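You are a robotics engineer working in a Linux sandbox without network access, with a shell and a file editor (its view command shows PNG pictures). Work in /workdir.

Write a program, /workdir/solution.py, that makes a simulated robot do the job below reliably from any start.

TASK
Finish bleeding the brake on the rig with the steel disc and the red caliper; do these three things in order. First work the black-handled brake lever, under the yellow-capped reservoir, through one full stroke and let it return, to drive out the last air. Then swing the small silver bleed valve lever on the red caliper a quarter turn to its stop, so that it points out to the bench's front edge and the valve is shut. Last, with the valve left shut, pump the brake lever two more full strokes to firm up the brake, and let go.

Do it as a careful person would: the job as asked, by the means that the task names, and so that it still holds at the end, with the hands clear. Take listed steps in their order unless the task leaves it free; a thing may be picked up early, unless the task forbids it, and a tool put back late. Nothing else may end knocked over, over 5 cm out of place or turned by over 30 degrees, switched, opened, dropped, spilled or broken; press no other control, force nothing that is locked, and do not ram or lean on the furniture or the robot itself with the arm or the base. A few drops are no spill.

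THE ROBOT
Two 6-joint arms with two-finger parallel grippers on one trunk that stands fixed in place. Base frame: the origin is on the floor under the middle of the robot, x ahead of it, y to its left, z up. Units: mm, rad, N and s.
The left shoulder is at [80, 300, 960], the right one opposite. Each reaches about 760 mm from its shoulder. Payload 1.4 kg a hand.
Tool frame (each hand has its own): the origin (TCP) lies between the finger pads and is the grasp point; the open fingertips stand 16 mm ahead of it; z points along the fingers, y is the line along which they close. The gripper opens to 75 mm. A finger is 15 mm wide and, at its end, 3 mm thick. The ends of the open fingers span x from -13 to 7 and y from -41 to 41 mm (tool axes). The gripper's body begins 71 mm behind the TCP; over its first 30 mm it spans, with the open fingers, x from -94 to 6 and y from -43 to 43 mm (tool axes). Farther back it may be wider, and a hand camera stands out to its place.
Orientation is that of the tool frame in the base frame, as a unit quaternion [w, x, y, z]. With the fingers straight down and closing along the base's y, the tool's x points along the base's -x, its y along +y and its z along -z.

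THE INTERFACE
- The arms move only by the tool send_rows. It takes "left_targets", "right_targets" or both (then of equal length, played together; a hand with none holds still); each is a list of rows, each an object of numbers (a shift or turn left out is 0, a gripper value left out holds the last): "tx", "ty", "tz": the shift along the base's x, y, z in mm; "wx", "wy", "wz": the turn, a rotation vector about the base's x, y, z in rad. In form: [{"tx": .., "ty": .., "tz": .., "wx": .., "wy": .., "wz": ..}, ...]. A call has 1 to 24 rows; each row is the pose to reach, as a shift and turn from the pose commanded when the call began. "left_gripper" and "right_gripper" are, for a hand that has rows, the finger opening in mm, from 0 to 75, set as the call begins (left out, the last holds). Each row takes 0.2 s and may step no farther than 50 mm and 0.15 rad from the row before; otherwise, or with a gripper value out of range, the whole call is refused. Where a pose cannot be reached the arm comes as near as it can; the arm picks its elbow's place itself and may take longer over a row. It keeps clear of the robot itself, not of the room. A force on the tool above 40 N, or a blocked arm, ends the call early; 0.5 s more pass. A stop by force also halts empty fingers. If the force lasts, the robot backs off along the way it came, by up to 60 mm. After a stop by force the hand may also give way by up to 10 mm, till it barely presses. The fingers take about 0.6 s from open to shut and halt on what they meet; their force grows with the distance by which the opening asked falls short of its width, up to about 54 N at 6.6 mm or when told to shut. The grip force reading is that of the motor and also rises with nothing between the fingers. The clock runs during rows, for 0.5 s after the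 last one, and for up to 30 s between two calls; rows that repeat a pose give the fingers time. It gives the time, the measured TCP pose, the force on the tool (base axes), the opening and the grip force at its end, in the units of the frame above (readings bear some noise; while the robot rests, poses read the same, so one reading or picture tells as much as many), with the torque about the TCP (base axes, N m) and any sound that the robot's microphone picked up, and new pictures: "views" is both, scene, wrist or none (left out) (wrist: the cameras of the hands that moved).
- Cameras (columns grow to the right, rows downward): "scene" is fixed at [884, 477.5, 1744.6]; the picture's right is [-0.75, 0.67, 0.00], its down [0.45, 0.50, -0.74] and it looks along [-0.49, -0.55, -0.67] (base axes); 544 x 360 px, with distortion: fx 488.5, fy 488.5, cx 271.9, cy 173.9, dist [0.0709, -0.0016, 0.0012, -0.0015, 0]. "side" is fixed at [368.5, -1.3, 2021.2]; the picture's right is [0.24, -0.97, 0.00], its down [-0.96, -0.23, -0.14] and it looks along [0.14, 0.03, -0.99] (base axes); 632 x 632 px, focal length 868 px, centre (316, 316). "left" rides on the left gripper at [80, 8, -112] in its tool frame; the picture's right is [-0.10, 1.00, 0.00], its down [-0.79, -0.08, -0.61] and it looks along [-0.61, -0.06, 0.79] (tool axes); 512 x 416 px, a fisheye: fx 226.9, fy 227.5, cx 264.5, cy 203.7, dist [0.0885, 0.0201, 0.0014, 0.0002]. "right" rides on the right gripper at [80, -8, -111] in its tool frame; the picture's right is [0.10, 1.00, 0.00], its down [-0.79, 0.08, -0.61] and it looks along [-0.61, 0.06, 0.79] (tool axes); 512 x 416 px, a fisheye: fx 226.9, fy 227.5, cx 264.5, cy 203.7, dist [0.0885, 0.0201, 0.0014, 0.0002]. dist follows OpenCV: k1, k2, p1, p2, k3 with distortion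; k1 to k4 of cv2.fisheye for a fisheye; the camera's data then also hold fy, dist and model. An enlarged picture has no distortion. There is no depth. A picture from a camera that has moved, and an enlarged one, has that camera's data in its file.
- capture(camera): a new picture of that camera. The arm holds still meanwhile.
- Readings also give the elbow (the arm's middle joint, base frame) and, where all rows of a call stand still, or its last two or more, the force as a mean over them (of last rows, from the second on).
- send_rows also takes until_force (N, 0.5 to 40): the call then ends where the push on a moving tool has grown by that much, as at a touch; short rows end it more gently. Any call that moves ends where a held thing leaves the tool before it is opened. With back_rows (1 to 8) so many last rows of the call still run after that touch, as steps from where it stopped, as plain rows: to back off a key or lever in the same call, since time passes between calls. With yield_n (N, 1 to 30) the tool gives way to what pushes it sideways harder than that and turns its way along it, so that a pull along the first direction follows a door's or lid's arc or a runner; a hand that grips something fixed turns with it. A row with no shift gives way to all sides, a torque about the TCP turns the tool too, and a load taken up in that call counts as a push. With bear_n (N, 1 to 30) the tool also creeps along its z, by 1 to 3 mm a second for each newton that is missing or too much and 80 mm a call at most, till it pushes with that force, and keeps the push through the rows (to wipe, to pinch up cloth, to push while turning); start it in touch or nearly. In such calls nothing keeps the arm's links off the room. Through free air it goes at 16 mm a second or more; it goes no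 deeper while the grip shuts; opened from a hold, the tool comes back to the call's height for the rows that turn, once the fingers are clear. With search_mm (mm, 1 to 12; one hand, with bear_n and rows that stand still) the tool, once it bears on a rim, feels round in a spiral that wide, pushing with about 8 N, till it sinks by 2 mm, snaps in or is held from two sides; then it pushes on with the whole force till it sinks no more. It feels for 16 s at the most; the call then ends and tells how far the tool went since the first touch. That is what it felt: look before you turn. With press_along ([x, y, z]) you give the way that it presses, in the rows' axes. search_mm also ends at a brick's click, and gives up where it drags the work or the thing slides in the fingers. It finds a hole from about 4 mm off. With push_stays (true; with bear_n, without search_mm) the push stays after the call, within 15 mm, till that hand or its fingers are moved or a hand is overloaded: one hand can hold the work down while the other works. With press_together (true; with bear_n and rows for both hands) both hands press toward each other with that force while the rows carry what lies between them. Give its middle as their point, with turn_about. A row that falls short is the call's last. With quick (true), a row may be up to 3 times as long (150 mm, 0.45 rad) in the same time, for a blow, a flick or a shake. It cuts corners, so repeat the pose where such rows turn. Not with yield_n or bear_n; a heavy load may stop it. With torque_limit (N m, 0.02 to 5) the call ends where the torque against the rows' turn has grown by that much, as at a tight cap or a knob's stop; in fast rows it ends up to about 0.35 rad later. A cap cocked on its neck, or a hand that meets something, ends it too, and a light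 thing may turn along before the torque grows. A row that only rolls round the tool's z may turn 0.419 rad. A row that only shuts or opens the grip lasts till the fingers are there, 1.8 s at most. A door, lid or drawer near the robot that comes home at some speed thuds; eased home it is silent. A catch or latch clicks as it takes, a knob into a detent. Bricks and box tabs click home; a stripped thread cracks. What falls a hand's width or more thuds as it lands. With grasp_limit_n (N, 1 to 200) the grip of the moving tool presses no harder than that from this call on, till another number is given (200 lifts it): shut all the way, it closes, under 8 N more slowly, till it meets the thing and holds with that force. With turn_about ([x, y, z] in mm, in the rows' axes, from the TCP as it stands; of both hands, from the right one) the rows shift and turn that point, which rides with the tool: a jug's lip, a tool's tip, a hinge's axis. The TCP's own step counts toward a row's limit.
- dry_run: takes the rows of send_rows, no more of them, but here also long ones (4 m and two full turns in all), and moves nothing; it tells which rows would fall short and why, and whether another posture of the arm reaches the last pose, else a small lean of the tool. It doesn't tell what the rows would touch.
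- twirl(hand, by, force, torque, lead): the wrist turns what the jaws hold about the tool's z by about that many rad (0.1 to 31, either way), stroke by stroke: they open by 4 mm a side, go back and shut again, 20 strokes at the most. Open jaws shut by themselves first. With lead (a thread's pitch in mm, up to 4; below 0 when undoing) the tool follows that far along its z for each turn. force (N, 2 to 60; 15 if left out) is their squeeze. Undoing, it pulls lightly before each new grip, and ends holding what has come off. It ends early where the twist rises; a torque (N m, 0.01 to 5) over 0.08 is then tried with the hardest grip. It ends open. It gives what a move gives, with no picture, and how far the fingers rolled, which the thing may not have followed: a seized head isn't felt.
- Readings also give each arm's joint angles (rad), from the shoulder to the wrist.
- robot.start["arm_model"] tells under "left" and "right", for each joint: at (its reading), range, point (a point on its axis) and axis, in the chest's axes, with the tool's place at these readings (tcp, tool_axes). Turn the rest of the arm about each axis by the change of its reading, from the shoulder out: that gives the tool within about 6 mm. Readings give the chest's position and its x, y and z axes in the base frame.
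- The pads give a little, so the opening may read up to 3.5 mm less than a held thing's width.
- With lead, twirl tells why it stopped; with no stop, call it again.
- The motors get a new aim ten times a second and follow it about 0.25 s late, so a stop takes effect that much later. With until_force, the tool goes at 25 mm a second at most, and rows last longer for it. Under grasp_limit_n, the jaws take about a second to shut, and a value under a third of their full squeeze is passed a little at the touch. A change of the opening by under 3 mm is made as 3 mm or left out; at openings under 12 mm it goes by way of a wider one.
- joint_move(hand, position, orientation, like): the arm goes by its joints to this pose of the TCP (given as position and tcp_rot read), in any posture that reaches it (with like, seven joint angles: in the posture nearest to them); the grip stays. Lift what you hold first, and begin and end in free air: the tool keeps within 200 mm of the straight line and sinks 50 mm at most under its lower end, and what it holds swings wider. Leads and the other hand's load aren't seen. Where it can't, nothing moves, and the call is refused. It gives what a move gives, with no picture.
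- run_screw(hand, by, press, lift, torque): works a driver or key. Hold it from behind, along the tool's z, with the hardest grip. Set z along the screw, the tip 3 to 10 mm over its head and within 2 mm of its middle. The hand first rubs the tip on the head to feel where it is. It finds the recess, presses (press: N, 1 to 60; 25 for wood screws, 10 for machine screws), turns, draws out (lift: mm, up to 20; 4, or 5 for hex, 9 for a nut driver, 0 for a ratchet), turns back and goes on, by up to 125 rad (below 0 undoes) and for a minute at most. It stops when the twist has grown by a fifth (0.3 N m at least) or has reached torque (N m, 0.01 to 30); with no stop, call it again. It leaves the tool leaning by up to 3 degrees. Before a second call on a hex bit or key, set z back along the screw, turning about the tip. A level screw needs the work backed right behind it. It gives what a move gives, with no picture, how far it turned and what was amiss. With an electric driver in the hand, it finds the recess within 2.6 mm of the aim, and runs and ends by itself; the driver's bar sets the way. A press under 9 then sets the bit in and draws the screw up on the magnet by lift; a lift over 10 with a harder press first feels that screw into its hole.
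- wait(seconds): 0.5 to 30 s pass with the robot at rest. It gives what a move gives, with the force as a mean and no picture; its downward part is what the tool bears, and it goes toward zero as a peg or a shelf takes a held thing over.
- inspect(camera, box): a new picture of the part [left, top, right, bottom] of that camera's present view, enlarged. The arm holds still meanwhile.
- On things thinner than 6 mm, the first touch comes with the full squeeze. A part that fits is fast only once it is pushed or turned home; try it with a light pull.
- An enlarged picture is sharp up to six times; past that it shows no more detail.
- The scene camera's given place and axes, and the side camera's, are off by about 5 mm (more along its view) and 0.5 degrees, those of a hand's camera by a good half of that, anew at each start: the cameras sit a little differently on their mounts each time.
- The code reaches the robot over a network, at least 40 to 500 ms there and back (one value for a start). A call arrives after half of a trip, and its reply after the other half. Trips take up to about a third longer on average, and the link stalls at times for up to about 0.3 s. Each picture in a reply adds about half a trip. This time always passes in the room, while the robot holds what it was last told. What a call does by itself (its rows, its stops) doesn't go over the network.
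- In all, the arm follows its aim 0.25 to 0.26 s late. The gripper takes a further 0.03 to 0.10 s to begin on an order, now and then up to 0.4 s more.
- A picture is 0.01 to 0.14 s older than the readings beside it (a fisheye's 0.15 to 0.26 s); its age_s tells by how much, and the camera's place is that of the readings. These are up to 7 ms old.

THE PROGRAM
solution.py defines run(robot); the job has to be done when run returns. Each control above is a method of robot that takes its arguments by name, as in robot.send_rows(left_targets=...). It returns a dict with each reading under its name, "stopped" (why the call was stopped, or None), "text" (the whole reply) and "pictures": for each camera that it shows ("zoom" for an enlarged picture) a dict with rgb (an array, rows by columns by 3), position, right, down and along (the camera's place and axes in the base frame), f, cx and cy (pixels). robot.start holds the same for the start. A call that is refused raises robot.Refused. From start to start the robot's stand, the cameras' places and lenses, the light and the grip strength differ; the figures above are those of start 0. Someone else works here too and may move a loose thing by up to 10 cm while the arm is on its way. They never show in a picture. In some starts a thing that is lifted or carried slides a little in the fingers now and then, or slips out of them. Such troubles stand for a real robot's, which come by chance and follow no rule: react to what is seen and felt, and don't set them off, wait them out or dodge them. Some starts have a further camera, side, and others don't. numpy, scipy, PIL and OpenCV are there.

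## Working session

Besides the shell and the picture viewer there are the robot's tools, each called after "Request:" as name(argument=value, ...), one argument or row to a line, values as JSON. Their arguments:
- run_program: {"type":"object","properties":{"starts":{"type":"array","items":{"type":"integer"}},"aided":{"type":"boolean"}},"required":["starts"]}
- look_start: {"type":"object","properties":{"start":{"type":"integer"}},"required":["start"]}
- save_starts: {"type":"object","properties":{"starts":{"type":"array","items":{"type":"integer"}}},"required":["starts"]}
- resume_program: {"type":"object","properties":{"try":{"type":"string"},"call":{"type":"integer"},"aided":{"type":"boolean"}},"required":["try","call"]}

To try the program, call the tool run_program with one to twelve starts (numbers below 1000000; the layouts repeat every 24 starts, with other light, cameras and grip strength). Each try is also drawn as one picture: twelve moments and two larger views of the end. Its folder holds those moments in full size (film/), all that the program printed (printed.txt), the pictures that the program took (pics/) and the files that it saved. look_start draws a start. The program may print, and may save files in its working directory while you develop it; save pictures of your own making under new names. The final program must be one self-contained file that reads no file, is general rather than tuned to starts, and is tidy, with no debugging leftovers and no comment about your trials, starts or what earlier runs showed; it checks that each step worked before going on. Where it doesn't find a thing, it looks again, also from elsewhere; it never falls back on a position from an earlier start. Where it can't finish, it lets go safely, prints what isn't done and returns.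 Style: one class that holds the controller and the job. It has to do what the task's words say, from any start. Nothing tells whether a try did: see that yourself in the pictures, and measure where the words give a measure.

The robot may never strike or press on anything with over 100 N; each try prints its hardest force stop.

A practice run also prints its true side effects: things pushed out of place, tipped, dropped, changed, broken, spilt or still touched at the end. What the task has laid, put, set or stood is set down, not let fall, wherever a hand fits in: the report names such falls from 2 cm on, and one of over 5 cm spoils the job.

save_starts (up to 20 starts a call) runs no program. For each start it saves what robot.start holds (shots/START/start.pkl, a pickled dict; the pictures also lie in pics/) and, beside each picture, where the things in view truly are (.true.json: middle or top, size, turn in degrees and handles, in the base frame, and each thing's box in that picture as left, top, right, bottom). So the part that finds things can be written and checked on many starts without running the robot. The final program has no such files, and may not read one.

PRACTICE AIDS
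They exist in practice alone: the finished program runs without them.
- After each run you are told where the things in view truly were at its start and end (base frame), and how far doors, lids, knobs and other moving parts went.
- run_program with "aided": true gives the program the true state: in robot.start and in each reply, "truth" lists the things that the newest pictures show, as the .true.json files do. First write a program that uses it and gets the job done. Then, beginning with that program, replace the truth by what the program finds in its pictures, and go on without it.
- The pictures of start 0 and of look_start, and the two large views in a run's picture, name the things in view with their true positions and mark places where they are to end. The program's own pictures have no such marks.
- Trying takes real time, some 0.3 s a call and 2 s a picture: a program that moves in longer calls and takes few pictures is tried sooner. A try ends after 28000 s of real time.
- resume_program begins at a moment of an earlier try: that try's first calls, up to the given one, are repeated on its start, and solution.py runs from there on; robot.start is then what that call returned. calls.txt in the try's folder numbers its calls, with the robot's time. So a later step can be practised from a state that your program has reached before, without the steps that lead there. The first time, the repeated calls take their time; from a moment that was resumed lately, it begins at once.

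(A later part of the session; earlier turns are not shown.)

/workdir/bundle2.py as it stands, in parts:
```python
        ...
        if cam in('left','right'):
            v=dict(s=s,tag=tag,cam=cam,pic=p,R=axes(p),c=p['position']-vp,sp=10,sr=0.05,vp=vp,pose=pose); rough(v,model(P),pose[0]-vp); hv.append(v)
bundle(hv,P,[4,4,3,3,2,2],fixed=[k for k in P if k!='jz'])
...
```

View /workdir/m.jpg

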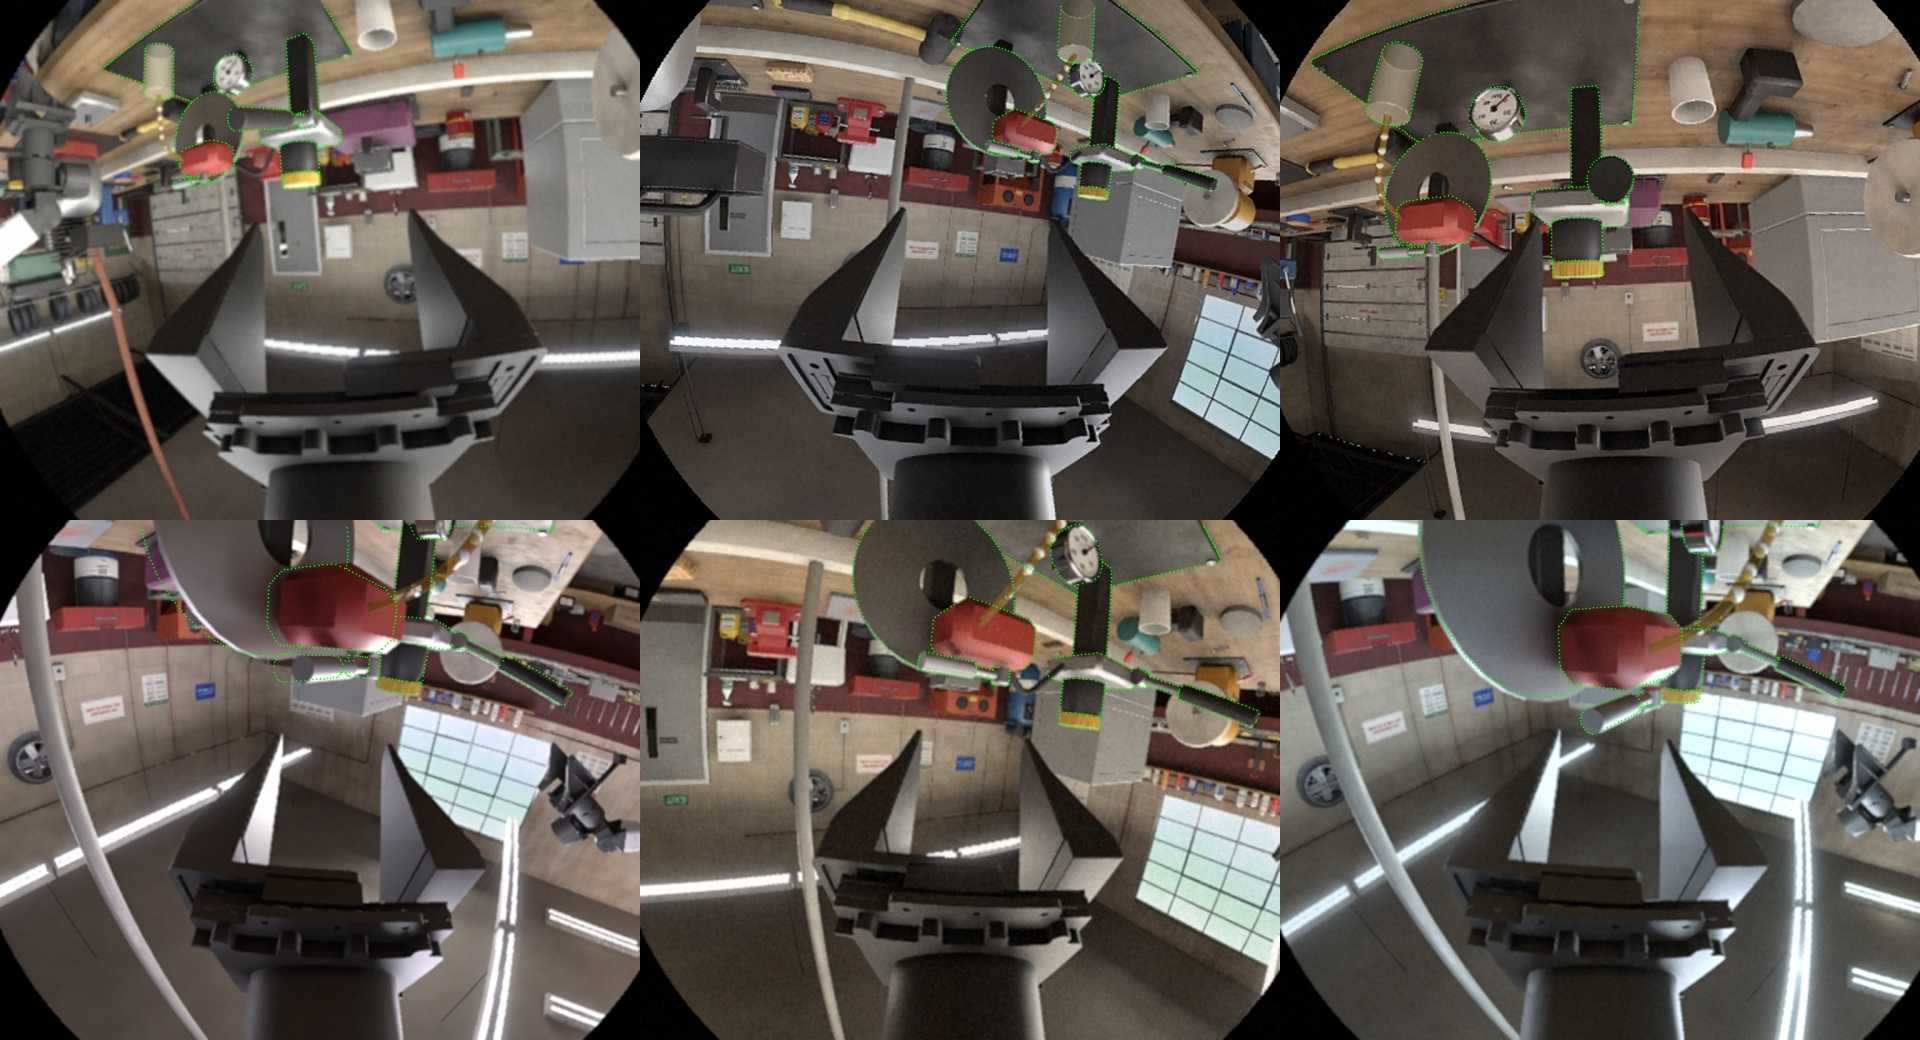

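```bash
cd /workdir; cat > head.py <<'E'
"""Finish bleeding the brake: one stroke, shut the bleed valve, two more strokes.

The rig is described by a few convex solids, whose outlines are fitted to the camera pictures.
A fit tells where the rig stands and where a hand truly is beside it, which the arm's readings
tell only roughly. The left hand works the brake lever and the right hand swings the valve.

Units are mm, N and degrees; poses are 4 x 4 matrices. The rig's frame has its origin on the
valve's pivot, x away from the bench's front edge, y toward the reservoir and z up.
"""
import itertools

import cv2
import numpy as np
from scipy.spatial import ConvexHull
from scipy.spatial.transform import Rotation

LEVER_PIVOT = np.array([-30.0, 235.0, -45.0])
LEVER_SLOPE = 16.0      # of the resting brake lever, above the level
LEVER_TRAVEL = 22.0     # a full stroke
VALVE_TRAVEL = 90.0     # from along the bench to its front edge
CAP_CENTRE = np.array([35.0, 185.0, 30.0])
CAP_WIDTH = 62.0
RED, YELLOW, DARK, PLAIN = range(4)


def pose(position=(0, 0, 0), turn=(0, 0, 0)):
    """A pose from a position and a rotation matrix or vector (rad)."""
    result = np.eye(4)
    result[:3, :3] = turn if np.ndim(turn) == 2 else Rotation.from_rotvec(turn).as_matrix()
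    result[:3, 3] = position
    return result


def tool_pose(position, heading, tilt):
    """Fingers that close level, tilted from straight down toward the heading."""
    lean = Rotation.from_euler("ZY", [heading, -tilt], degrees=True).as_matrix()
    return pose(position, lean @ np.diag([-1.0, 1.0, -1.0]))


def offset(start, end):
    """The shift and the turn (rad), six numbers, that lead from one pose to another."""
    turn = Rotation.from_matrix(end[:3, :3] @ start[:3, :3].T).as_rotvec()
    return np.r_[end[:3, 3] - start[:3, 3], turn]


def moved(start, by):
    """The pose that an offset leads to."""
    return pose(start[:3, 3] + by[:3], Rotation.from_rotvec(by[3:]).as_matrix() @ start[:3, :3])


def unit(vectors):
    return vectors / (np.linalg.norm(vectors, axis=-1, keepdims=True) + 1e-9)


def box(low, high, chamfer=0.0):
    middle, half = np.add(low, high) / 2, np.subtract(high, low) / 2
    signs = np.array(list(itertools.product((-1, 1), repeat=3)))
    return ConvexHull(np.vstack([middle + signs * (half - chamfer * (1 - axis)) for axis in np.eye(3)]))


def rod(start, end, radius, sides=24):
    across = np.linalg.svd([np.subtract(end, start)])[2][1:]
    angles = np.arange(sides) * 2 * np.pi / sides
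    ring = radius * np.c_[np.cos(angles), np.sin(angles)] @ across
    return ConvexHull(np.vstack([start + ring, end + ring]))


def lever_point(radius, angle):
    """A point on the brake lever's axis, with the lever pressed down by the angle."""
    slope = np.radians(LEVER_SLOPE - angle)
    return LEVER_PIVOT + radius * np.array([-np.cos(slope), 0, np.sin(slope)])


def valve_point(radius, angle):
    """A point on the valve lever's axis, with the lever swung toward shut by the angle."""
    return -radius * np.array([np.sin(np.radians(angle)), np.cos(np.radians(angle)), 0])


def rig_parts(lever=0.0, valve=0.0):
    """The rig as convex solids with their colours."""
    return {
        "caliper": (box((-15, -60, -68), (55, 40, -12.5), 12.5), RED),
        "disc": (rod((55.5, -45.5, -102.5), (61.5, -45.5, -102.5), 99, 48), PLAIN),
        "cap": (rod(CAP_CENTRE - (0, 0, 9), CAP_CENTRE + (0, 0, 9), CAP_WIDTH / 2), YELLOW),
        "reservoir": (rod(CAP_CENTRE - (0, 0, 59), CAP_CENTRE - (0, 0, 9), 32), DARK),
        "block": (box((-20, 140, -60), (77, 250, -30), 6.5), PLAIN),
        "post": (box((21.5, 181.5, -224), (59, 218.5, -60)), DARK),
        "plate": (box((-130, -130, -230), (130, 270, -224)), PLAIN),
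        "gauge": (rod((-24.5, 90, -170), (1, 90, -170), 34), PLAIN),
        "jar": (rod((-90, -10, -224), (-90, -10, -141), 24.5), PLAIN),
        "lever hub": (rod(LEVER_PIVOT - (0, 11, 0), LEVER_PIVOT + (0, 11, 0), 12), PLAIN),
        "lever shaft": (rod(LEVER_PIVOT, lever_point(67, lever), 6), PLAIN),
        "lever grip": (rod(lever_point(67, lever), lever_point(166, lever), 11), DARK),
        "valve hub": (rod((0, 0, -8), (0, 0, 8), 9), PLAIN),
        "valve shaft": (rod((0, 0, 0), valve_point(34.5, valve), 4.5), PLAIN),
        "valve grip": (rod(valve_point(34.5, valve), valve_point(85.5, valve), 8), PLAIN),
    }


E
cat > vision.py <<'E'
    # Fitting solids to a picture

    @staticmethod
    def prepare(picture):
        """Add the camera's pose, and maps of tone and of how red, yellow and dark each pixel is."""
        rgb = cv2.GaussianBlur(picture["rgb"].astype(np.float32), (0, 0), 0.8)
        red, green, blue = rgb.transpose(2, 0, 1)
        total = red + green + blue + 30
        colours = np.dstack([((red - np.maximum(green, blue)) / total - 0.15) / 0.2,
                             ((np.minimum(red, green) - blue) / total - 0.11) / 0.1,
                             (280 - total) / 160]).clip(0, 1)
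        axes = np.array([picture["right"], picture["down"], picture["along"]]).T
        return dict(picture, colours=colours, tone=16 * np.sqrt(rgb + 8),
                    pose=pose(picture["position"], Rotation.from_matrix(axes).as_matrix()))

    @staticmethod
    def project(picture, camera, points):
        """The pixels at which points show, from one camera pose or from a stack of them."""
        x, y, z = np.moveaxis((points - camera[..., None, :3, 3]) @ camera[..., :3, :3], -1, 0)
        k = picture.get("dist")
        if picture.get("model") == "fisheye":
            side = np.hypot(x, y) + 1e-9
            angle = np.arctan2(side, z)
            scale = angle * np.polyval([*k[3::-1], 1], angle ** 2) / side
            u, v = x * scale, y * scale
        else:
            u, v = x / np.maximum(z, 1e-3), y / np.maximum(z, 1e-3)
            if k is not None:
                square = np.minimum(u * u + v * v, 4)
                scale = np.polyval([k[4], k[1], k[0], 1], square) + 2 * (k[2] * v + k[3] * u)
                u, v = u * scale + k[3] * square, v * scale + k[2] * square
        return np.stack([picture["cx"] + picture["f"] * u,
                         picture["cy"] + picture.get("fy", picture["f"]) * v], -1)

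    @staticmethod
    def sample(layers, pixels):
        u, v = np.moveaxis(pixels.clip(-9, 9999).astype(np.float32), -1, 0)
        return cv2.remap(layers, u, v, cv2.INTER_LINEAR, borderMode=cv2.BORDER_REPLICATE)

    def outline(self, picture, camera, parts, spacing=4.0):
        """Points on the parts' visible outlines, with their tangents, colours and parts' names."""
        eye = np.r_[camera[:3, 3], 1]
        found = []
        for name, (solid, colour) in parts.items():
            front = solid.equations @ eye > 0
            faces, corners = np.nonzero(front[:, None] & ~front[solid.neighbors])
            start, end = (solid.points[solid.simplices[faces, (corners + i) % 3]] for i in (1, 2))
            span = self.project(picture, camera, end) - self.project(picture, camera, start)
            lengths = np.linalg.norm(span, axis=1).clip(1e-3, 600)
            along = np.arange(spacing / 2, lengths.sum(), spacing)
            edge = np.searchsorted(lengths.cumsum(), along)
            back = (lengths.cumsum()[edge] - along) / lengths[edge]
            points = end[edge] + (start - end)[edge] * back[:, None]
            tangents = unit(end - start)[edge]
            inside = solid.points.mean(0)
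            tangents *= np.sign(np.sum(np.cross(points - inside, tangents) * (points - eye[:3]), 1))[:, None]
            found.append((points, tangents, np.full(len(edge), colour), np.full(len(edge), name)))
        points, tangents, colours, names = map(np.concatenate, zip(*found))
        pixels = self.project(picture, camera, points)
        seen = np.all((pixels > 3) & (pixels < np.array(picture["rgb"].shape[1::-1]) - 4), 1)
        for name, (solid, _) in parts.items():
            near = solid.equations @ eye + 0.3
            far = points @ solid.equations[:, :3].T + solid.equations[:, 3] + 0.3
            crossing = near / (near - far + 1e-12)
            enters = np.where(near > far, crossing, 0).max(1)
            leaves = np.where(near < far, crossing, 1).min(1)
            seen &= (enters >= np.minimum(leaves, 1)) | (names == name)
        return points[seen], tangents[seen], colours[seen], names[seen]

    def edges(self, picture, camera, outline, reach):
        """For each outline point: its outward normal, the way along it to an edge, the edge's weight."""
        points, tangents, colours, _ = outline
        pixels = self.project(picture, camera, points)
        sideways = unit(self.project(picture, camera, points + tangents) - pixels)
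        normals = sideways[:, ::-1] * (1, -1)
        count = int(5 * reach) + 6
        steps = np.arange(-count, count + 1) / 2
        lines = pixels[:, None] + steps[:, None] * normals[:, None]
        tone = sum(self.sample(picture["tone"], lines + side * sideways[:, None]) for side in (-1.2, 0, 1.2)) / 3
        slope = np.linalg.norm(np.gradient(tone, axis=1) * 2, axis=2)
        rows = np.arange(len(points))
        colour = self.sample(picture["colours"], lines)[rows, :, np.minimum(colours, DARK)]
        fitting = np.where(colours[:, None] == PLAIN, 1, (0.3 + 3 * (colour[:, :-6] - colour[:, 6:])).clip(0.1, 1))
        before, here, after = slope[:, 2:-4], slope[:, 3:-3], slope[:, 4:-2]
        strength = (here >= after) * (here > before) * fitting * here / (here + 12)
        best = np.argmax(strength * np.exp(-0.5 * (steps[3:-3] / reach) ** 2), 1)
        peak = 0.25 * (before - after) / np.minimum(before - 2 * here + after, -1e-6)
        return normals, steps[3:-3][best] + peak[rows, best].clip(-0.5, 0.5), strength[rows, best] ** 2

    def match(self, picture, camera, outline):
        """The share of an outline that lies on edges."""
        if len(outline[0]) < 10:
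            return 0.0
        _, distance, weight = self.edges(picture, camera, outline, 1.5)
        return float(np.mean((abs(distance) < 1) & (weight > 0.06)))

    def align(self, picture, camera, parts, reaches, freedom=(10, 10, 10, 0.05, 0.05, 0.05)):
        """Move the camera till the outline lies on edges, sought within ever fewer pixels."""
        nudges = np.diag([0.2, 0.2, 0.2, 0.001, 0.001, 0.001])
        for reach in reaches:
            outline = self.outline(picture, camera, parts)
            if len(outline[0]) < 30:
                return camera, 0.0
            for _ in range(3):
                normals, distance, weight = self.edges(picture, camera, outline, reach)
                weight = weight / (reach * (1 + (distance / (0.7 * reach)) ** 2)) ** 2
                nudged = np.array([moved(camera, nudge) for nudge in nudges])
                shifts = self.project(picture, nudged, outline[0]) - self.project(picture, camera, outline[0])
                effect = np.sum(shifts * normals, 2) / nudges.diagonal()[:, None]
                system = (effect * weight) @ effect.T + np.diag(1 / np.square(freedom))
                camera = moved(camera, np.linalg.solve(system, effect @ (weight * distance)))
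        return camera, self.match(picture, camera, outline)

    def by_colour(self, picture, camera, parts, centre):
        """Turn the camera about a centre, and shift it, till the coloured parts lie on their colours."""
        points, _, colours, names = self.outline(picture, camera, parts, 1.0)
        probes = []
        for name in set(names[colours != PLAIN]):
            rim, (solid, colour) = self.random.choice(points[names == name], 24), parts[name]
            middle, weight = solid.points.mean(0), 0.4 if colour == DARK else 1.0
            probes += [(middle + 0.75 * (rim - middle), colour, weight),
                       (middle + 1.25 * (rim - middle), colour, -0.6 * weight)]
        probes.sort(key=lambda probe: probe[0].sum())
        mean, spread = np.zeros(6), np.diag(np.square([9, 9, 9, 0.06, 0.06, 0.06]))
        for _ in range(4 if probes else 0):
            tries = self.random.multivariate_normal(mean, spread, 600)
            turns = Rotation.from_rotvec(tries[:, 3:]).as_matrix()
            cameras = np.tile(np.eye(4), (len(tries), 1, 1))
            cameras[:, :3, :3] = turns @ camera[:3, :3]
            cameras[:, :3, 3] = centre + tries[:, :3] + turns @ (camera[:3, 3] - centre)
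            score = sum(weight * self.sample(picture["colours"], self.project(picture, cameras, rim))[..., colour].mean(1)
                        for rim, colour, weight in probes)
            best = np.argsort(-score)[:25]
            mean, spread = tries[best].mean(0), 1.5 * np.cov(tries[best].T)
        return list(cameras[best[:6]]) if probes else []

    def by_cap(self, picture):
        """Camera poses beside the rig that would put its cap on a yellow patch and its caliper on red."""
        height, width = picture["rgb"].shape[:2]
        grid = np.linspace(-1, 1, 401)
        x, y = (axis.ravel() for axis in np.meshgrid(grid, grid))
        rays = unit(np.c_[2 * x, 2 * y, 1 - x * x - y * y])
        rays = rays[rays[:, 2] > 0.25]
        ray_pixels = self.project(picture, np.eye(4), rays)
        parts = rig_parts()
        probes = [(solid.points.mean(0) + 0.5 * (solid.points[::5] - solid.points.mean(0)), colour)
                  for solid, colour in parts.values() if colour in (RED, DARK)]
        guesses = []
        for level in (0.35, 0.9):
            mask = (picture["colours"][..., YELLOW] > level).astype(np.uint8)
            for patch in cv2.findContours(mask, cv2.RETR_EXTERNAL, cv2.CHAIN_APPROX_NONE)[0]:
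                middle, sides, _ = cv2.minAreaRect(patch)
                if min(sides) < 3 or max(sides) < 8 or cv2.contourArea(patch) < 0.5 * np.prod(sides):
                    continue
                ray = picture["pose"][:3, :3] @ rays[np.argmin(np.sum((ray_pixels - middle) ** 2, 1))]
                distance = CAP_WIDTH * picture["f"] / (max(sides) + 1)
                cameras = []
                for factor, turn in itertools.product(np.geomspace(0.8, 1.35, 12), self.HEADINGS):
                    cap = picture["position"] + ray * distance * factor
                    cameras.append(pose(CAP_CENTRE - turn @ cap, turn) @ picture["pose"])
                cameras = np.array(cameras)
                score = sum((3 if colour == RED else 0.5)
                            * self.sample(picture["colours"], self.project(picture, cameras, points))[..., colour].mean(1)
                            for points, colour in probes)
                guesses.append((score.max(), cameras[score.argmax()]))
        return [camera for _, camera in sorted(guesses, key=lambda guess: -guess[0])[:8]]

    def best_fit(self, picture, cameras, parts):
        """The best fit that any of the camera poses leads to, and its match."""
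        best = (None, 0.0)
        for camera in cameras:
            best = max(best, self.align(picture, camera, parts, (8, 5, 3, 2, 1.2)), key=lambda fit: fit[1])
            if best[1] > self.SURE_MATCH:
                break
        return best

E
cat > vt.py <<'E'
exec(open('/workdir/head.py').read()+'''class V:
    SURE_MATCH=0.65
    HEADINGS=Rotation.from_euler("z",np.arange(0,360,4)[:,None],degrees=True).as_matrix()
    random=np.random.default_rng(0)
'''+open('/workdir/vision.py').read())
import pickle,time,sys
np.set_printoptions(precision=1,suppress=True,linewidth=220)
v=V()
if __name__=='__main__':
  parts=rig_parts()
  for s in (0,1,2,7,8,10,14,20):
    vp,D=pickle.load(open(f'/workdir/data/s{s}.pkl','rb')); out=[]
    t0=time.time()
    for tag,cam,p,ps,gap in D:
        if cam not in('left','right'): continue
        p=v.prepare(p); c0=pose(-vp)@p['pose']; T0=pose(ps[0]-vp,ps[1])
        c,q=v.best_fit(p,v.by_colour(p,c0,parts,T0[:3,3]),parts)
        e=offset(T0,c@np.linalg.inv(c0)@T0)
        out.append('%.2f %s'%(q,np.round(e[:3]).astype(int)))
    print(s,' | '.join(out),'%.1fs'%(time.time()-t0))
E
python3 vt.py
```

```text
0 0.76 [ 2 -2  2] | 0.83 [ 0 -2  7] | 0.78 [ 4 -1  2] | 0.78 [ 4 -3  1] | 0.84 [ 1 -2  6] | 0.74 [ 2 -1  6] | 0.71 [ 2 -1  6] 1.0s
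1 0.79 [-7 -2 13] | 0.78 [ -2   0 -13] | 0.77 [ -8 -11   7] | 0.81 [ -9 -12  11] | 0.79 [ -3   1 -14] | 0.69 [  3  -2 -13] | 0.48 [-11  -2 -11] 1.1s
2 0.81 [ -2   4 -15] | 0.79 [-1  1 -1] | 0.84 [ -3   9 -10] | 0.83 [-4  6 -9] | 0.78 [-2  0  0] | 0.71 [-4 -2  0] | 0.72 [-3 -3  2] 1.0s
7 0.83 [ 0 -2  2] | 0.75 [ -4  -6 -11] | 0.84 [3 0 0] | 0.85 [ 3 -1  0] | 0.79 [ -2  -2 -10] | 0.47 [-6  2 -7] | 0.41 [-21  -2  -7] 1.3s
8 0.80 [-9 -1  3] | 0.77 [-2 -5 -5] | 0.81 [-8 -4  2] | 0.83 [-8 -6  2] | 0.81 [ 0 -3 -3] | 0.47 [-7  3  1] | 0.66 [ 5  2 -5] 1.0s
10 0.81 [-6  3 10] | 0.76 [-2 -3 -6] | 0.78 [-4 -2  8] | 0.84 [-5 -4  8] | 0.77 [-2 -5 -5] | 0.64 [-1 -8 -2] | 0.69 [ 0 -8 -3] 1.1s
14 0.81 [-2  2 -1] | 0.80 [-6 -4 -1] | 0.82 [-2  2  2] | 0.84 [-3  0  1] | 0.80 [-5 -2 -2] | 0.55 [-11  -4   3] | 0.72 [ 1 -5 -4] 1.1s
20 0.78 [ 9  0 -3] | 0.73 [-3 -1 -5] | 0.73 [10  7 -5] | 0.76 [ 8  5 -5] | 0.76 [-4 -3 -5] | 0.64 [-5 -6 -3] | 0.67 [-4 -6 -4] 1.0s
```

```bash
cd /workdir && ls && cat head.py && cat vision.py
```

```text
P.json
P2.json
base.py
bundle.py
bundle2.py
data
geo.py
head.py
hposes.pkl
kin.py
m.jpg
m_scene.jpg
m_side.jpg
mont.py
pics
poses.pkl
runs
shots
solution.py
start0
tab.py
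vision.py
vt.py
"""Finish bleeding the brake: one stroke, shut the bleed valve, two more strokes.

The rig is described by a few convex solids, whose outlines are fitted to the camera pictures.
A fit tells where the rig stands and where a hand truly is beside it, which the arm's readings
tell only roughly. The left hand works the brake lever and the right hand swings the valve.

Units are mm, N and degrees; poses are 4 x 4 matrices. The rig's frame has its origin on the
valve's pivot, x away from the bench's front edge, y toward the reservoir and z up.
"""
import itertools

import cv2
import numpy as np
from scipy.spatial import ConvexHull
from scipy.spatial.transform import Rotation

LEVER_PIVOT = np.array([-30.0, 235.0, -45.0])
LEVER_SLOPE = 16.0      # of the resting brake lever, above the level
LEVER_TRAVEL = 22.0     # a full stroke
VALVE_TRAVEL = 90.0     # from along the bench to its front edge
CAP_CENTRE = np.array([35.0, 185.0, 30.0])
CAP_WIDTH = 62.0
RED, YELLOW, DARK, PLAIN = range(4)


def pose(position=(0, 0, 0), turn=(0, 0, 0)):
    """A pose from a position and a rotation matrix or vector (rad)."""
    result = np.eye(4)
    result[:3, :3] = turn if np.ndim(turn) == 2 else Rotation.from_rotvec(turn).as_matrix()
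    result[:3, 3] = position
    return result


def tool_pose(position, heading, tilt):
    """Fingers that close level, tilted from straight down toward the heading."""
    lean = Rotation.from_euler("ZY", [heading, -tilt], degrees=True).as_matrix()
    return pose(position, lean @ np.diag([-1.0, 1.0, -1.0]))


def offset(start, end):
    """The shift and the turn (rad), six numbers, that lead from one pose to another."""
    turn = Rotation.from_matrix(end[:3, :3] @ start[:3, :3].T).as_rotvec()
    return np.r_[end[:3, 3] - start[:3, 3], turn]


def moved(start, by):
    """The pose that an offset leads to."""
    return pose(start[:3, 3] + by[:3], Rotation.from_rotvec(by[3:]).as_matrix() @ start[:3, :3])


def unit(vectors):
    return vectors / (np.linalg.norm(vectors, axis=-1, keepdims=True) + 1e-9)


def box(low, high, chamfer=0.0):
    middle, half = np.add(low, high) / 2, np.subtract(high, low) / 2
    signs = np.array(list(itertools.product((-1, 1), repeat=3)))
    return ConvexHull(np.vstack([middle + signs * (half - chamfer * (1 - axis)) for axis in np.eye(3)]))


def rod(start, end, radius, sides=24):
    across = np.linalg.svd([np.subtract(end, start)])[2][1:]
    angles = np.arange(sides) * 2 * np.pi / sides
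    ring = radius * np.c_[np.cos(angles), np.sin(angles)] @ across
    return ConvexHull(np.vstack([start + ring, end + ring]))


def lever_point(radius, angle):
    """A point on the brake lever's axis, with the lever pressed down by the angle."""
    slope = np.radians(LEVER_SLOPE - angle)
    return LEVER_PIVOT + radius * np.array([-np.cos(slope), 0, np.sin(slope)])


def valve_point(radius, angle):
    """A point on the valve lever's axis, with the lever swung toward shut by the angle."""
    return -radius * np.array([np.sin(np.radians(angle)), np.cos(np.radians(angle)), 0])


def rig_parts(lever=0.0, valve=0.0):
    """The rig as convex solids with their colours."""
    return {
        "caliper": (box((-15, -60, -68), (55, 40, -12.5), 12.5), RED),
        "disc": (rod((55.5, -45.5, -102.5), (61.5, -45.5, -102.5), 99, 48), PLAIN),
        "cap": (rod(CAP_CENTRE - (0, 0, 9), CAP_CENTRE + (0, 0, 9), CAP_WIDTH / 2), YELLOW),
        "reservoir": (rod(CAP_CENTRE - (0, 0, 59), CAP_CENTRE - (0, 0, 9), 32), DARK),
        "block": (box((-20, 140, -60), (77, 250, -30), 6.5), PLAIN),
        "post": (box((21.5, 181.5, -224), (59, 218.5, -60)), DARK),
        "plate": (box((-130, -130, -230), (130, 270, -224)), PLAIN),
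        "gauge": (rod((-24.5, 90, -170), (1, 90, -170), 34), PLAIN),
        "jar": (rod((-90, -10, -224), (-90, -10, -141), 24.5), PLAIN),
        "lever hub": (rod(LEVER_PIVOT - (0, 11, 0), LEVER_PIVOT + (0, 11, 0), 12), PLAIN),
        "lever shaft": (rod(LEVER_PIVOT, lever_point(67, lever), 6), PLAIN),
        "lever grip": (rod(lever_point(67, lever), lever_point(166, lever), 11), DARK),
        "valve hub": (rod((0, 0, -8), (0, 0, 8), 9), PLAIN),
        "valve shaft": (rod((0, 0, 0), valve_point(34.5, valve), 4.5), PLAIN),
        "valve grip": (rod(valve_point(34.5, valve), valve_point(85.5, valve), 8), PLAIN),
    }


    # Fitting solids to a picture

    @staticmethod
    def prepare(picture):
        """Add the camera's pose, and maps of tone and of how red, yellow and dark each pixel is."""
        rgb = cv2.GaussianBlur(picture["rgb"].astype(np.float32), (0, 0), 0.8)
        red, green, blue = rgb.transpose(2, 0, 1)
        total = red + green + blue + 30
        colours = np.dstack([((red - np.maximum(green, blue)) / total - 0.15) / 0.2,
                             ((np.minimum(red, green) - blue) / total - 0.11) / 0.1,
                             (280 - total) / 160]).clip(0, 1)
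        axes = np.array([picture["right"], picture["down"], picture["along"]]).T
        return dict(picture, colours=colours, tone=16 * np.sqrt(rgb + 8),
                    pose=pose(picture["position"], Rotation.from_matrix(axes).as_matrix()))

    @staticmethod
    def project(picture, camera, points):
        """The pixels at which points show, from one camera pose or from a stack of them."""
        x, y, z = np.moveaxis((points - camera[..., None, :3, 3]) @ camera[..., :3, :3], -1, 0)
        k = picture.get("dist")
        if picture.get("model") == "fisheye":
            side = np.hypot(x, y) + 1e-9
            angle = np.arctan2(side, z)
            scale = angle * np.polyval([*k[3::-1], 1], angle ** 2) / side
            u, v = x * scale, y * scale
        else:
            u, v = x / np.maximum(z, 1e-3), y / np.maximum(z, 1e-3)
            if k is not None:
                square = np.minimum(u * u + v * v, 4)
                scale = np.polyval([k[4], k[1], k[0], 1], square) + 2 * (k[2] * v + k[3] * u)
                u, v = u * scale + k[3] * square, v * scale + k[2] * square
        return np.stack([picture["cx"] + picture["f"] * u,
                         picture["cy"] + picture.get("fy", picture["f"]) * v], -1)

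    @staticmethod
    def sample(layers, pixels):
        u, v = np.moveaxis(pixels.clip(-9, 9999).astype(np.float32), -1, 0)
        return cv2.remap(layers, u, v, cv2.INTER_LINEAR, borderMode=cv2.BORDER_REPLICATE)

    def outline(self, picture, camera, parts, spacing=4.0):
        """Points on the parts' visible outlines, with their tangents, colours and parts' names."""
        eye = np.r_[camera[:3, 3], 1]
        found = []
        for name, (solid, colour) in parts.items():
            front = solid.equations @ eye > 0
            faces, corners = np.nonzero(front[:, None] & ~front[solid.neighbors])
            start, end = (solid.points[solid.simplices[faces, (corners + i) % 3]] for i in (1, 2))
            span = self.project(picture, camera, end) - self.project(picture, camera, start)
            lengths = np.linalg.norm(span, axis=1).clip(1e-3, 600)
            along = np.arange(spacing / 2, lengths.sum(), spacing)
            edge = np.searchsorted(lengths.cumsum(), along)
            back = (lengths.cumsum()[edge] - along) / lengths[edge]
            points = end[edge] + (start - end)[edge] * back[:, None]
            tangents = unit(end - start)[edge]
            inside = solid.points.mean(0)
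            tangents *= np.sign(np.sum(np.cross(points - inside, tangents) * (points - eye[:3]), 1))[:, None]
            found.append((points, tangents, np.full(len(edge), colour), np.full(len(edge), name)))
        points, tangents, colours, names = map(np.concatenate, zip(*found))
        pixels = self.project(picture, camera, points)
        seen = np.all((pixels > 3) & (pixels < np.array(picture["rgb"].shape[1::-1]) - 4), 1)
        for name, (solid, _) in parts.items():
            near = solid.equations @ eye + 0.3
            far = points @ solid.equations[:, :3].T + solid.equations[:, 3] + 0.3
            crossing = near / (near - far + 1e-12)
            enters = np.where(near > far, crossing, 0).max(1)
            leaves = np.where(near < far, crossing, 1).min(1)
            seen &= (enters >= np.minimum(leaves, 1)) | (names == name)
        return points[seen], tangents[seen], colours[seen], names[seen]

    def edges(self, picture, camera, outline, reach):
        """For each outline point: its outward normal, the way along it to an edge, the edge's weight."""
        points, tangents, colours, _ = outline
        pixels = self.project(picture, camera, points)
        sideways = unit(self.project(picture, camera, points + tangents) - pixels)
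        normals = sideways[:, ::-1] * (1, -1)
        count = int(5 * reach) + 6
        steps = np.arange(-count, count + 1) / 2
        lines = pixels[:, None] + steps[:, None] * normals[:, None]
        tone = sum(self.sample(picture["tone"], lines + side * sideways[:, None]) for side in (-1.2, 0, 1.2)) / 3
        slope = np.linalg.norm(np.gradient(tone, axis=1) * 2, axis=2)
        rows = np.arange(len(points))
        colour = self.sample(picture["colours"], lines)[rows, :, np.minimum(colours, DARK)]
        fitting = np.where(colours[:, None] == PLAIN, 1, (0.3 + 3 * (colour[:, :-6] - colour[:, 6:])).clip(0.1, 1))
        before, here, after = slope[:, 2:-4], slope[:, 3:-3], slope[:, 4:-2]
        strength = (here >= after) * (here > before) * fitting * here / (here + 12)
        best = np.argmax(strength * np.exp(-0.5 * (steps[3:-3] / reach) ** 2), 1)
        peak = 0.25 * (before - after) / np.minimum(before - 2 * here + after, -1e-6)
        return normals, steps[3:-3][best] + peak[rows, best].clip(-0.5, 0.5), strength[rows, best] ** 2

    def match(self, picture, camera, outline):
        """The share of an outline that lies on edges."""
        if len(outline[0]) < 10:
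            return 0.0
        _, distance, weight = self.edges(picture, camera, outline, 1.5)
        return float(np.mean((abs(distance) < 1) & (weight > 0.06)))

    def align(self, picture, camera, parts, reaches, freedom=(10, 10, 10, 0.05, 0.05, 0.05)):
        """Move the camera till the outline lies on edges, sought within ever fewer pixels."""
        nudges = np.diag([0.2, 0.2, 0.2, 0.001, 0.001, 0.001])
        for reach in reaches:
            outline = self.outline(picture, camera, parts)
            if len(outline[0]) < 30:
                return camera, 0.0
            for _ in range(3):
                normals, distance, weight = self.edges(picture, camera, outline, reach)
                weight = weight / (reach * (1 + (distance / (0.7 * reach)) ** 2)) ** 2
                nudged = np.array([moved(camera, nudge) for nudge in nudges])
                shifts = self.project(picture, nudged, outline[0]) - self.project(picture, camera, outline[0])
                effect = np.sum(shifts * normals, 2) / nudges.diagonal()[:, None]
                system = (effect * weight) @ effect.T + np.diag(1 / np.square(freedom))
                camera = moved(camera, np.linalg.solve(system, effect @ (weight * distance)))
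        return camera, self.match(picture, camera, outline)

    def by_colour(self, picture, camera, parts, centre):
        """Turn the camera about a centre, and shift it, till the coloured parts lie on their colours."""
        points, _, colours, names = self.outline(picture, camera, parts, 1.0)
        probes = []
        for name in set(names[colours != PLAIN]):
            rim, (solid, colour) = self.random.choice(points[names == name], 24), parts[name]
            middle, weight = solid.points.mean(0), 0.4 if colour == DARK else 1.0
            probes += [(middle + 0.75 * (rim - middle), colour, weight),
                       (middle + 1.25 * (rim - middle), colour, -0.6 * weight)]
        probes.sort(key=lambda probe: probe[0].sum())
        mean, spread = np.zeros(6), np.diag(np.square([9, 9, 9, 0.06, 0.06, 0.06]))
        for _ in range(4 if probes else 0):
            tries = self.random.multivariate_normal(mean, spread, 600)
            turns = Rotation.from_rotvec(tries[:, 3:]).as_matrix()
            cameras = np.tile(np.eye(4), (len(tries), 1, 1))
            cameras[:, :3, :3] = turns @ camera[:3, :3]
            cameras[:, :3, 3] = centre + tries[:, :3] + turns @ (camera[:3, 3] - centre)
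            score = sum(weight * self.sample(picture["colours"], self.project(picture, cameras, rim))[..., colour].mean(1)
                        for rim, colour, weight in probes)
            best = np.argsort(-score)[:25]
            mean, spread = tries[best].mean(0), 1.5 * np.cov(tries[best].T)
        return list(cameras[best[:6]]) if probes else []

    def by_cap(self, picture):
        """Camera poses beside the rig that would put its cap on a yellow patch and its caliper on red."""
        height, width = picture["rgb"].shape[:2]
        grid = np.linspace(-1, 1, 401)
        x, y = (axis.ravel() for axis in np.meshgrid(grid, grid))
        rays = unit(np.c_[2 * x, 2 * y, 1 - x * x - y * y])
        rays = rays[rays[:, 2] > 0.25]
        ray_pixels = self.project(picture, np.eye(4), rays)
        parts = rig_parts()
        probes = [(solid.points.mean(0) + 0.5 * (solid.points[::5] - solid.points.mean(0)), colour)
                  for solid, colour in parts.values() if colour in (RED, DARK)]
        guesses = []
        for level in (0.35, 0.9):
            mask = (picture["colours"][..., YELLOW] > level).astype(np.uint8)
            for patch in cv2.findContours(mask, cv2.RETR_EXTERNAL, cv2.CHAIN_APPROX_NONE)[0]:
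                middle, sides, _ = cv2.minAreaRect(patch)
                if min(sides) < 3 or max(sides) < 8 or cv2.contourArea(patch) < 0.5 * np.prod(sides):
                    continue
                ray = picture["pose"][:3, :3] @ rays[np.argmin(np.sum((ray_pixels - middle) ** 2, 1))]
                distance = CAP_WIDTH * picture["f"] / (max(sides) + 1)
                cameras = []
                for factor, turn in itertools.product(np.geomspace(0.8, 1.35, 12), self.HEADINGS):
                    cap = picture["position"] + ray * distance * factor
                    cameras.append(pose(CAP_CENTRE - turn @ cap, turn) @ picture["pose"])
                cameras = np.array(cameras)
                score = sum((3 if colour == RED else 0.5)
                            * self.sample(picture["colours"], self.project(picture, cameras, points))[..., colour].mean(1)
                            for points, colour in probes)
                guesses.append((score.max(), cameras[score.argmax()]))
        return [camera for _, camera in sorted(guesses, key=lambda guess: -guess[0])[:8]]

    def best_fit(self, picture, cameras, parts):
        """The best fit that any of the camera poses leads to, and its match."""
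        best = (None, 0.0)
        for camera in cameras:
            best = max(best, self.align(picture, camera, parts, (8, 5, 3, 2, 1.2)), key=lambda fit: fit[1])
            if best[1] > self.SURE_MATCH:
                break
        return best
```

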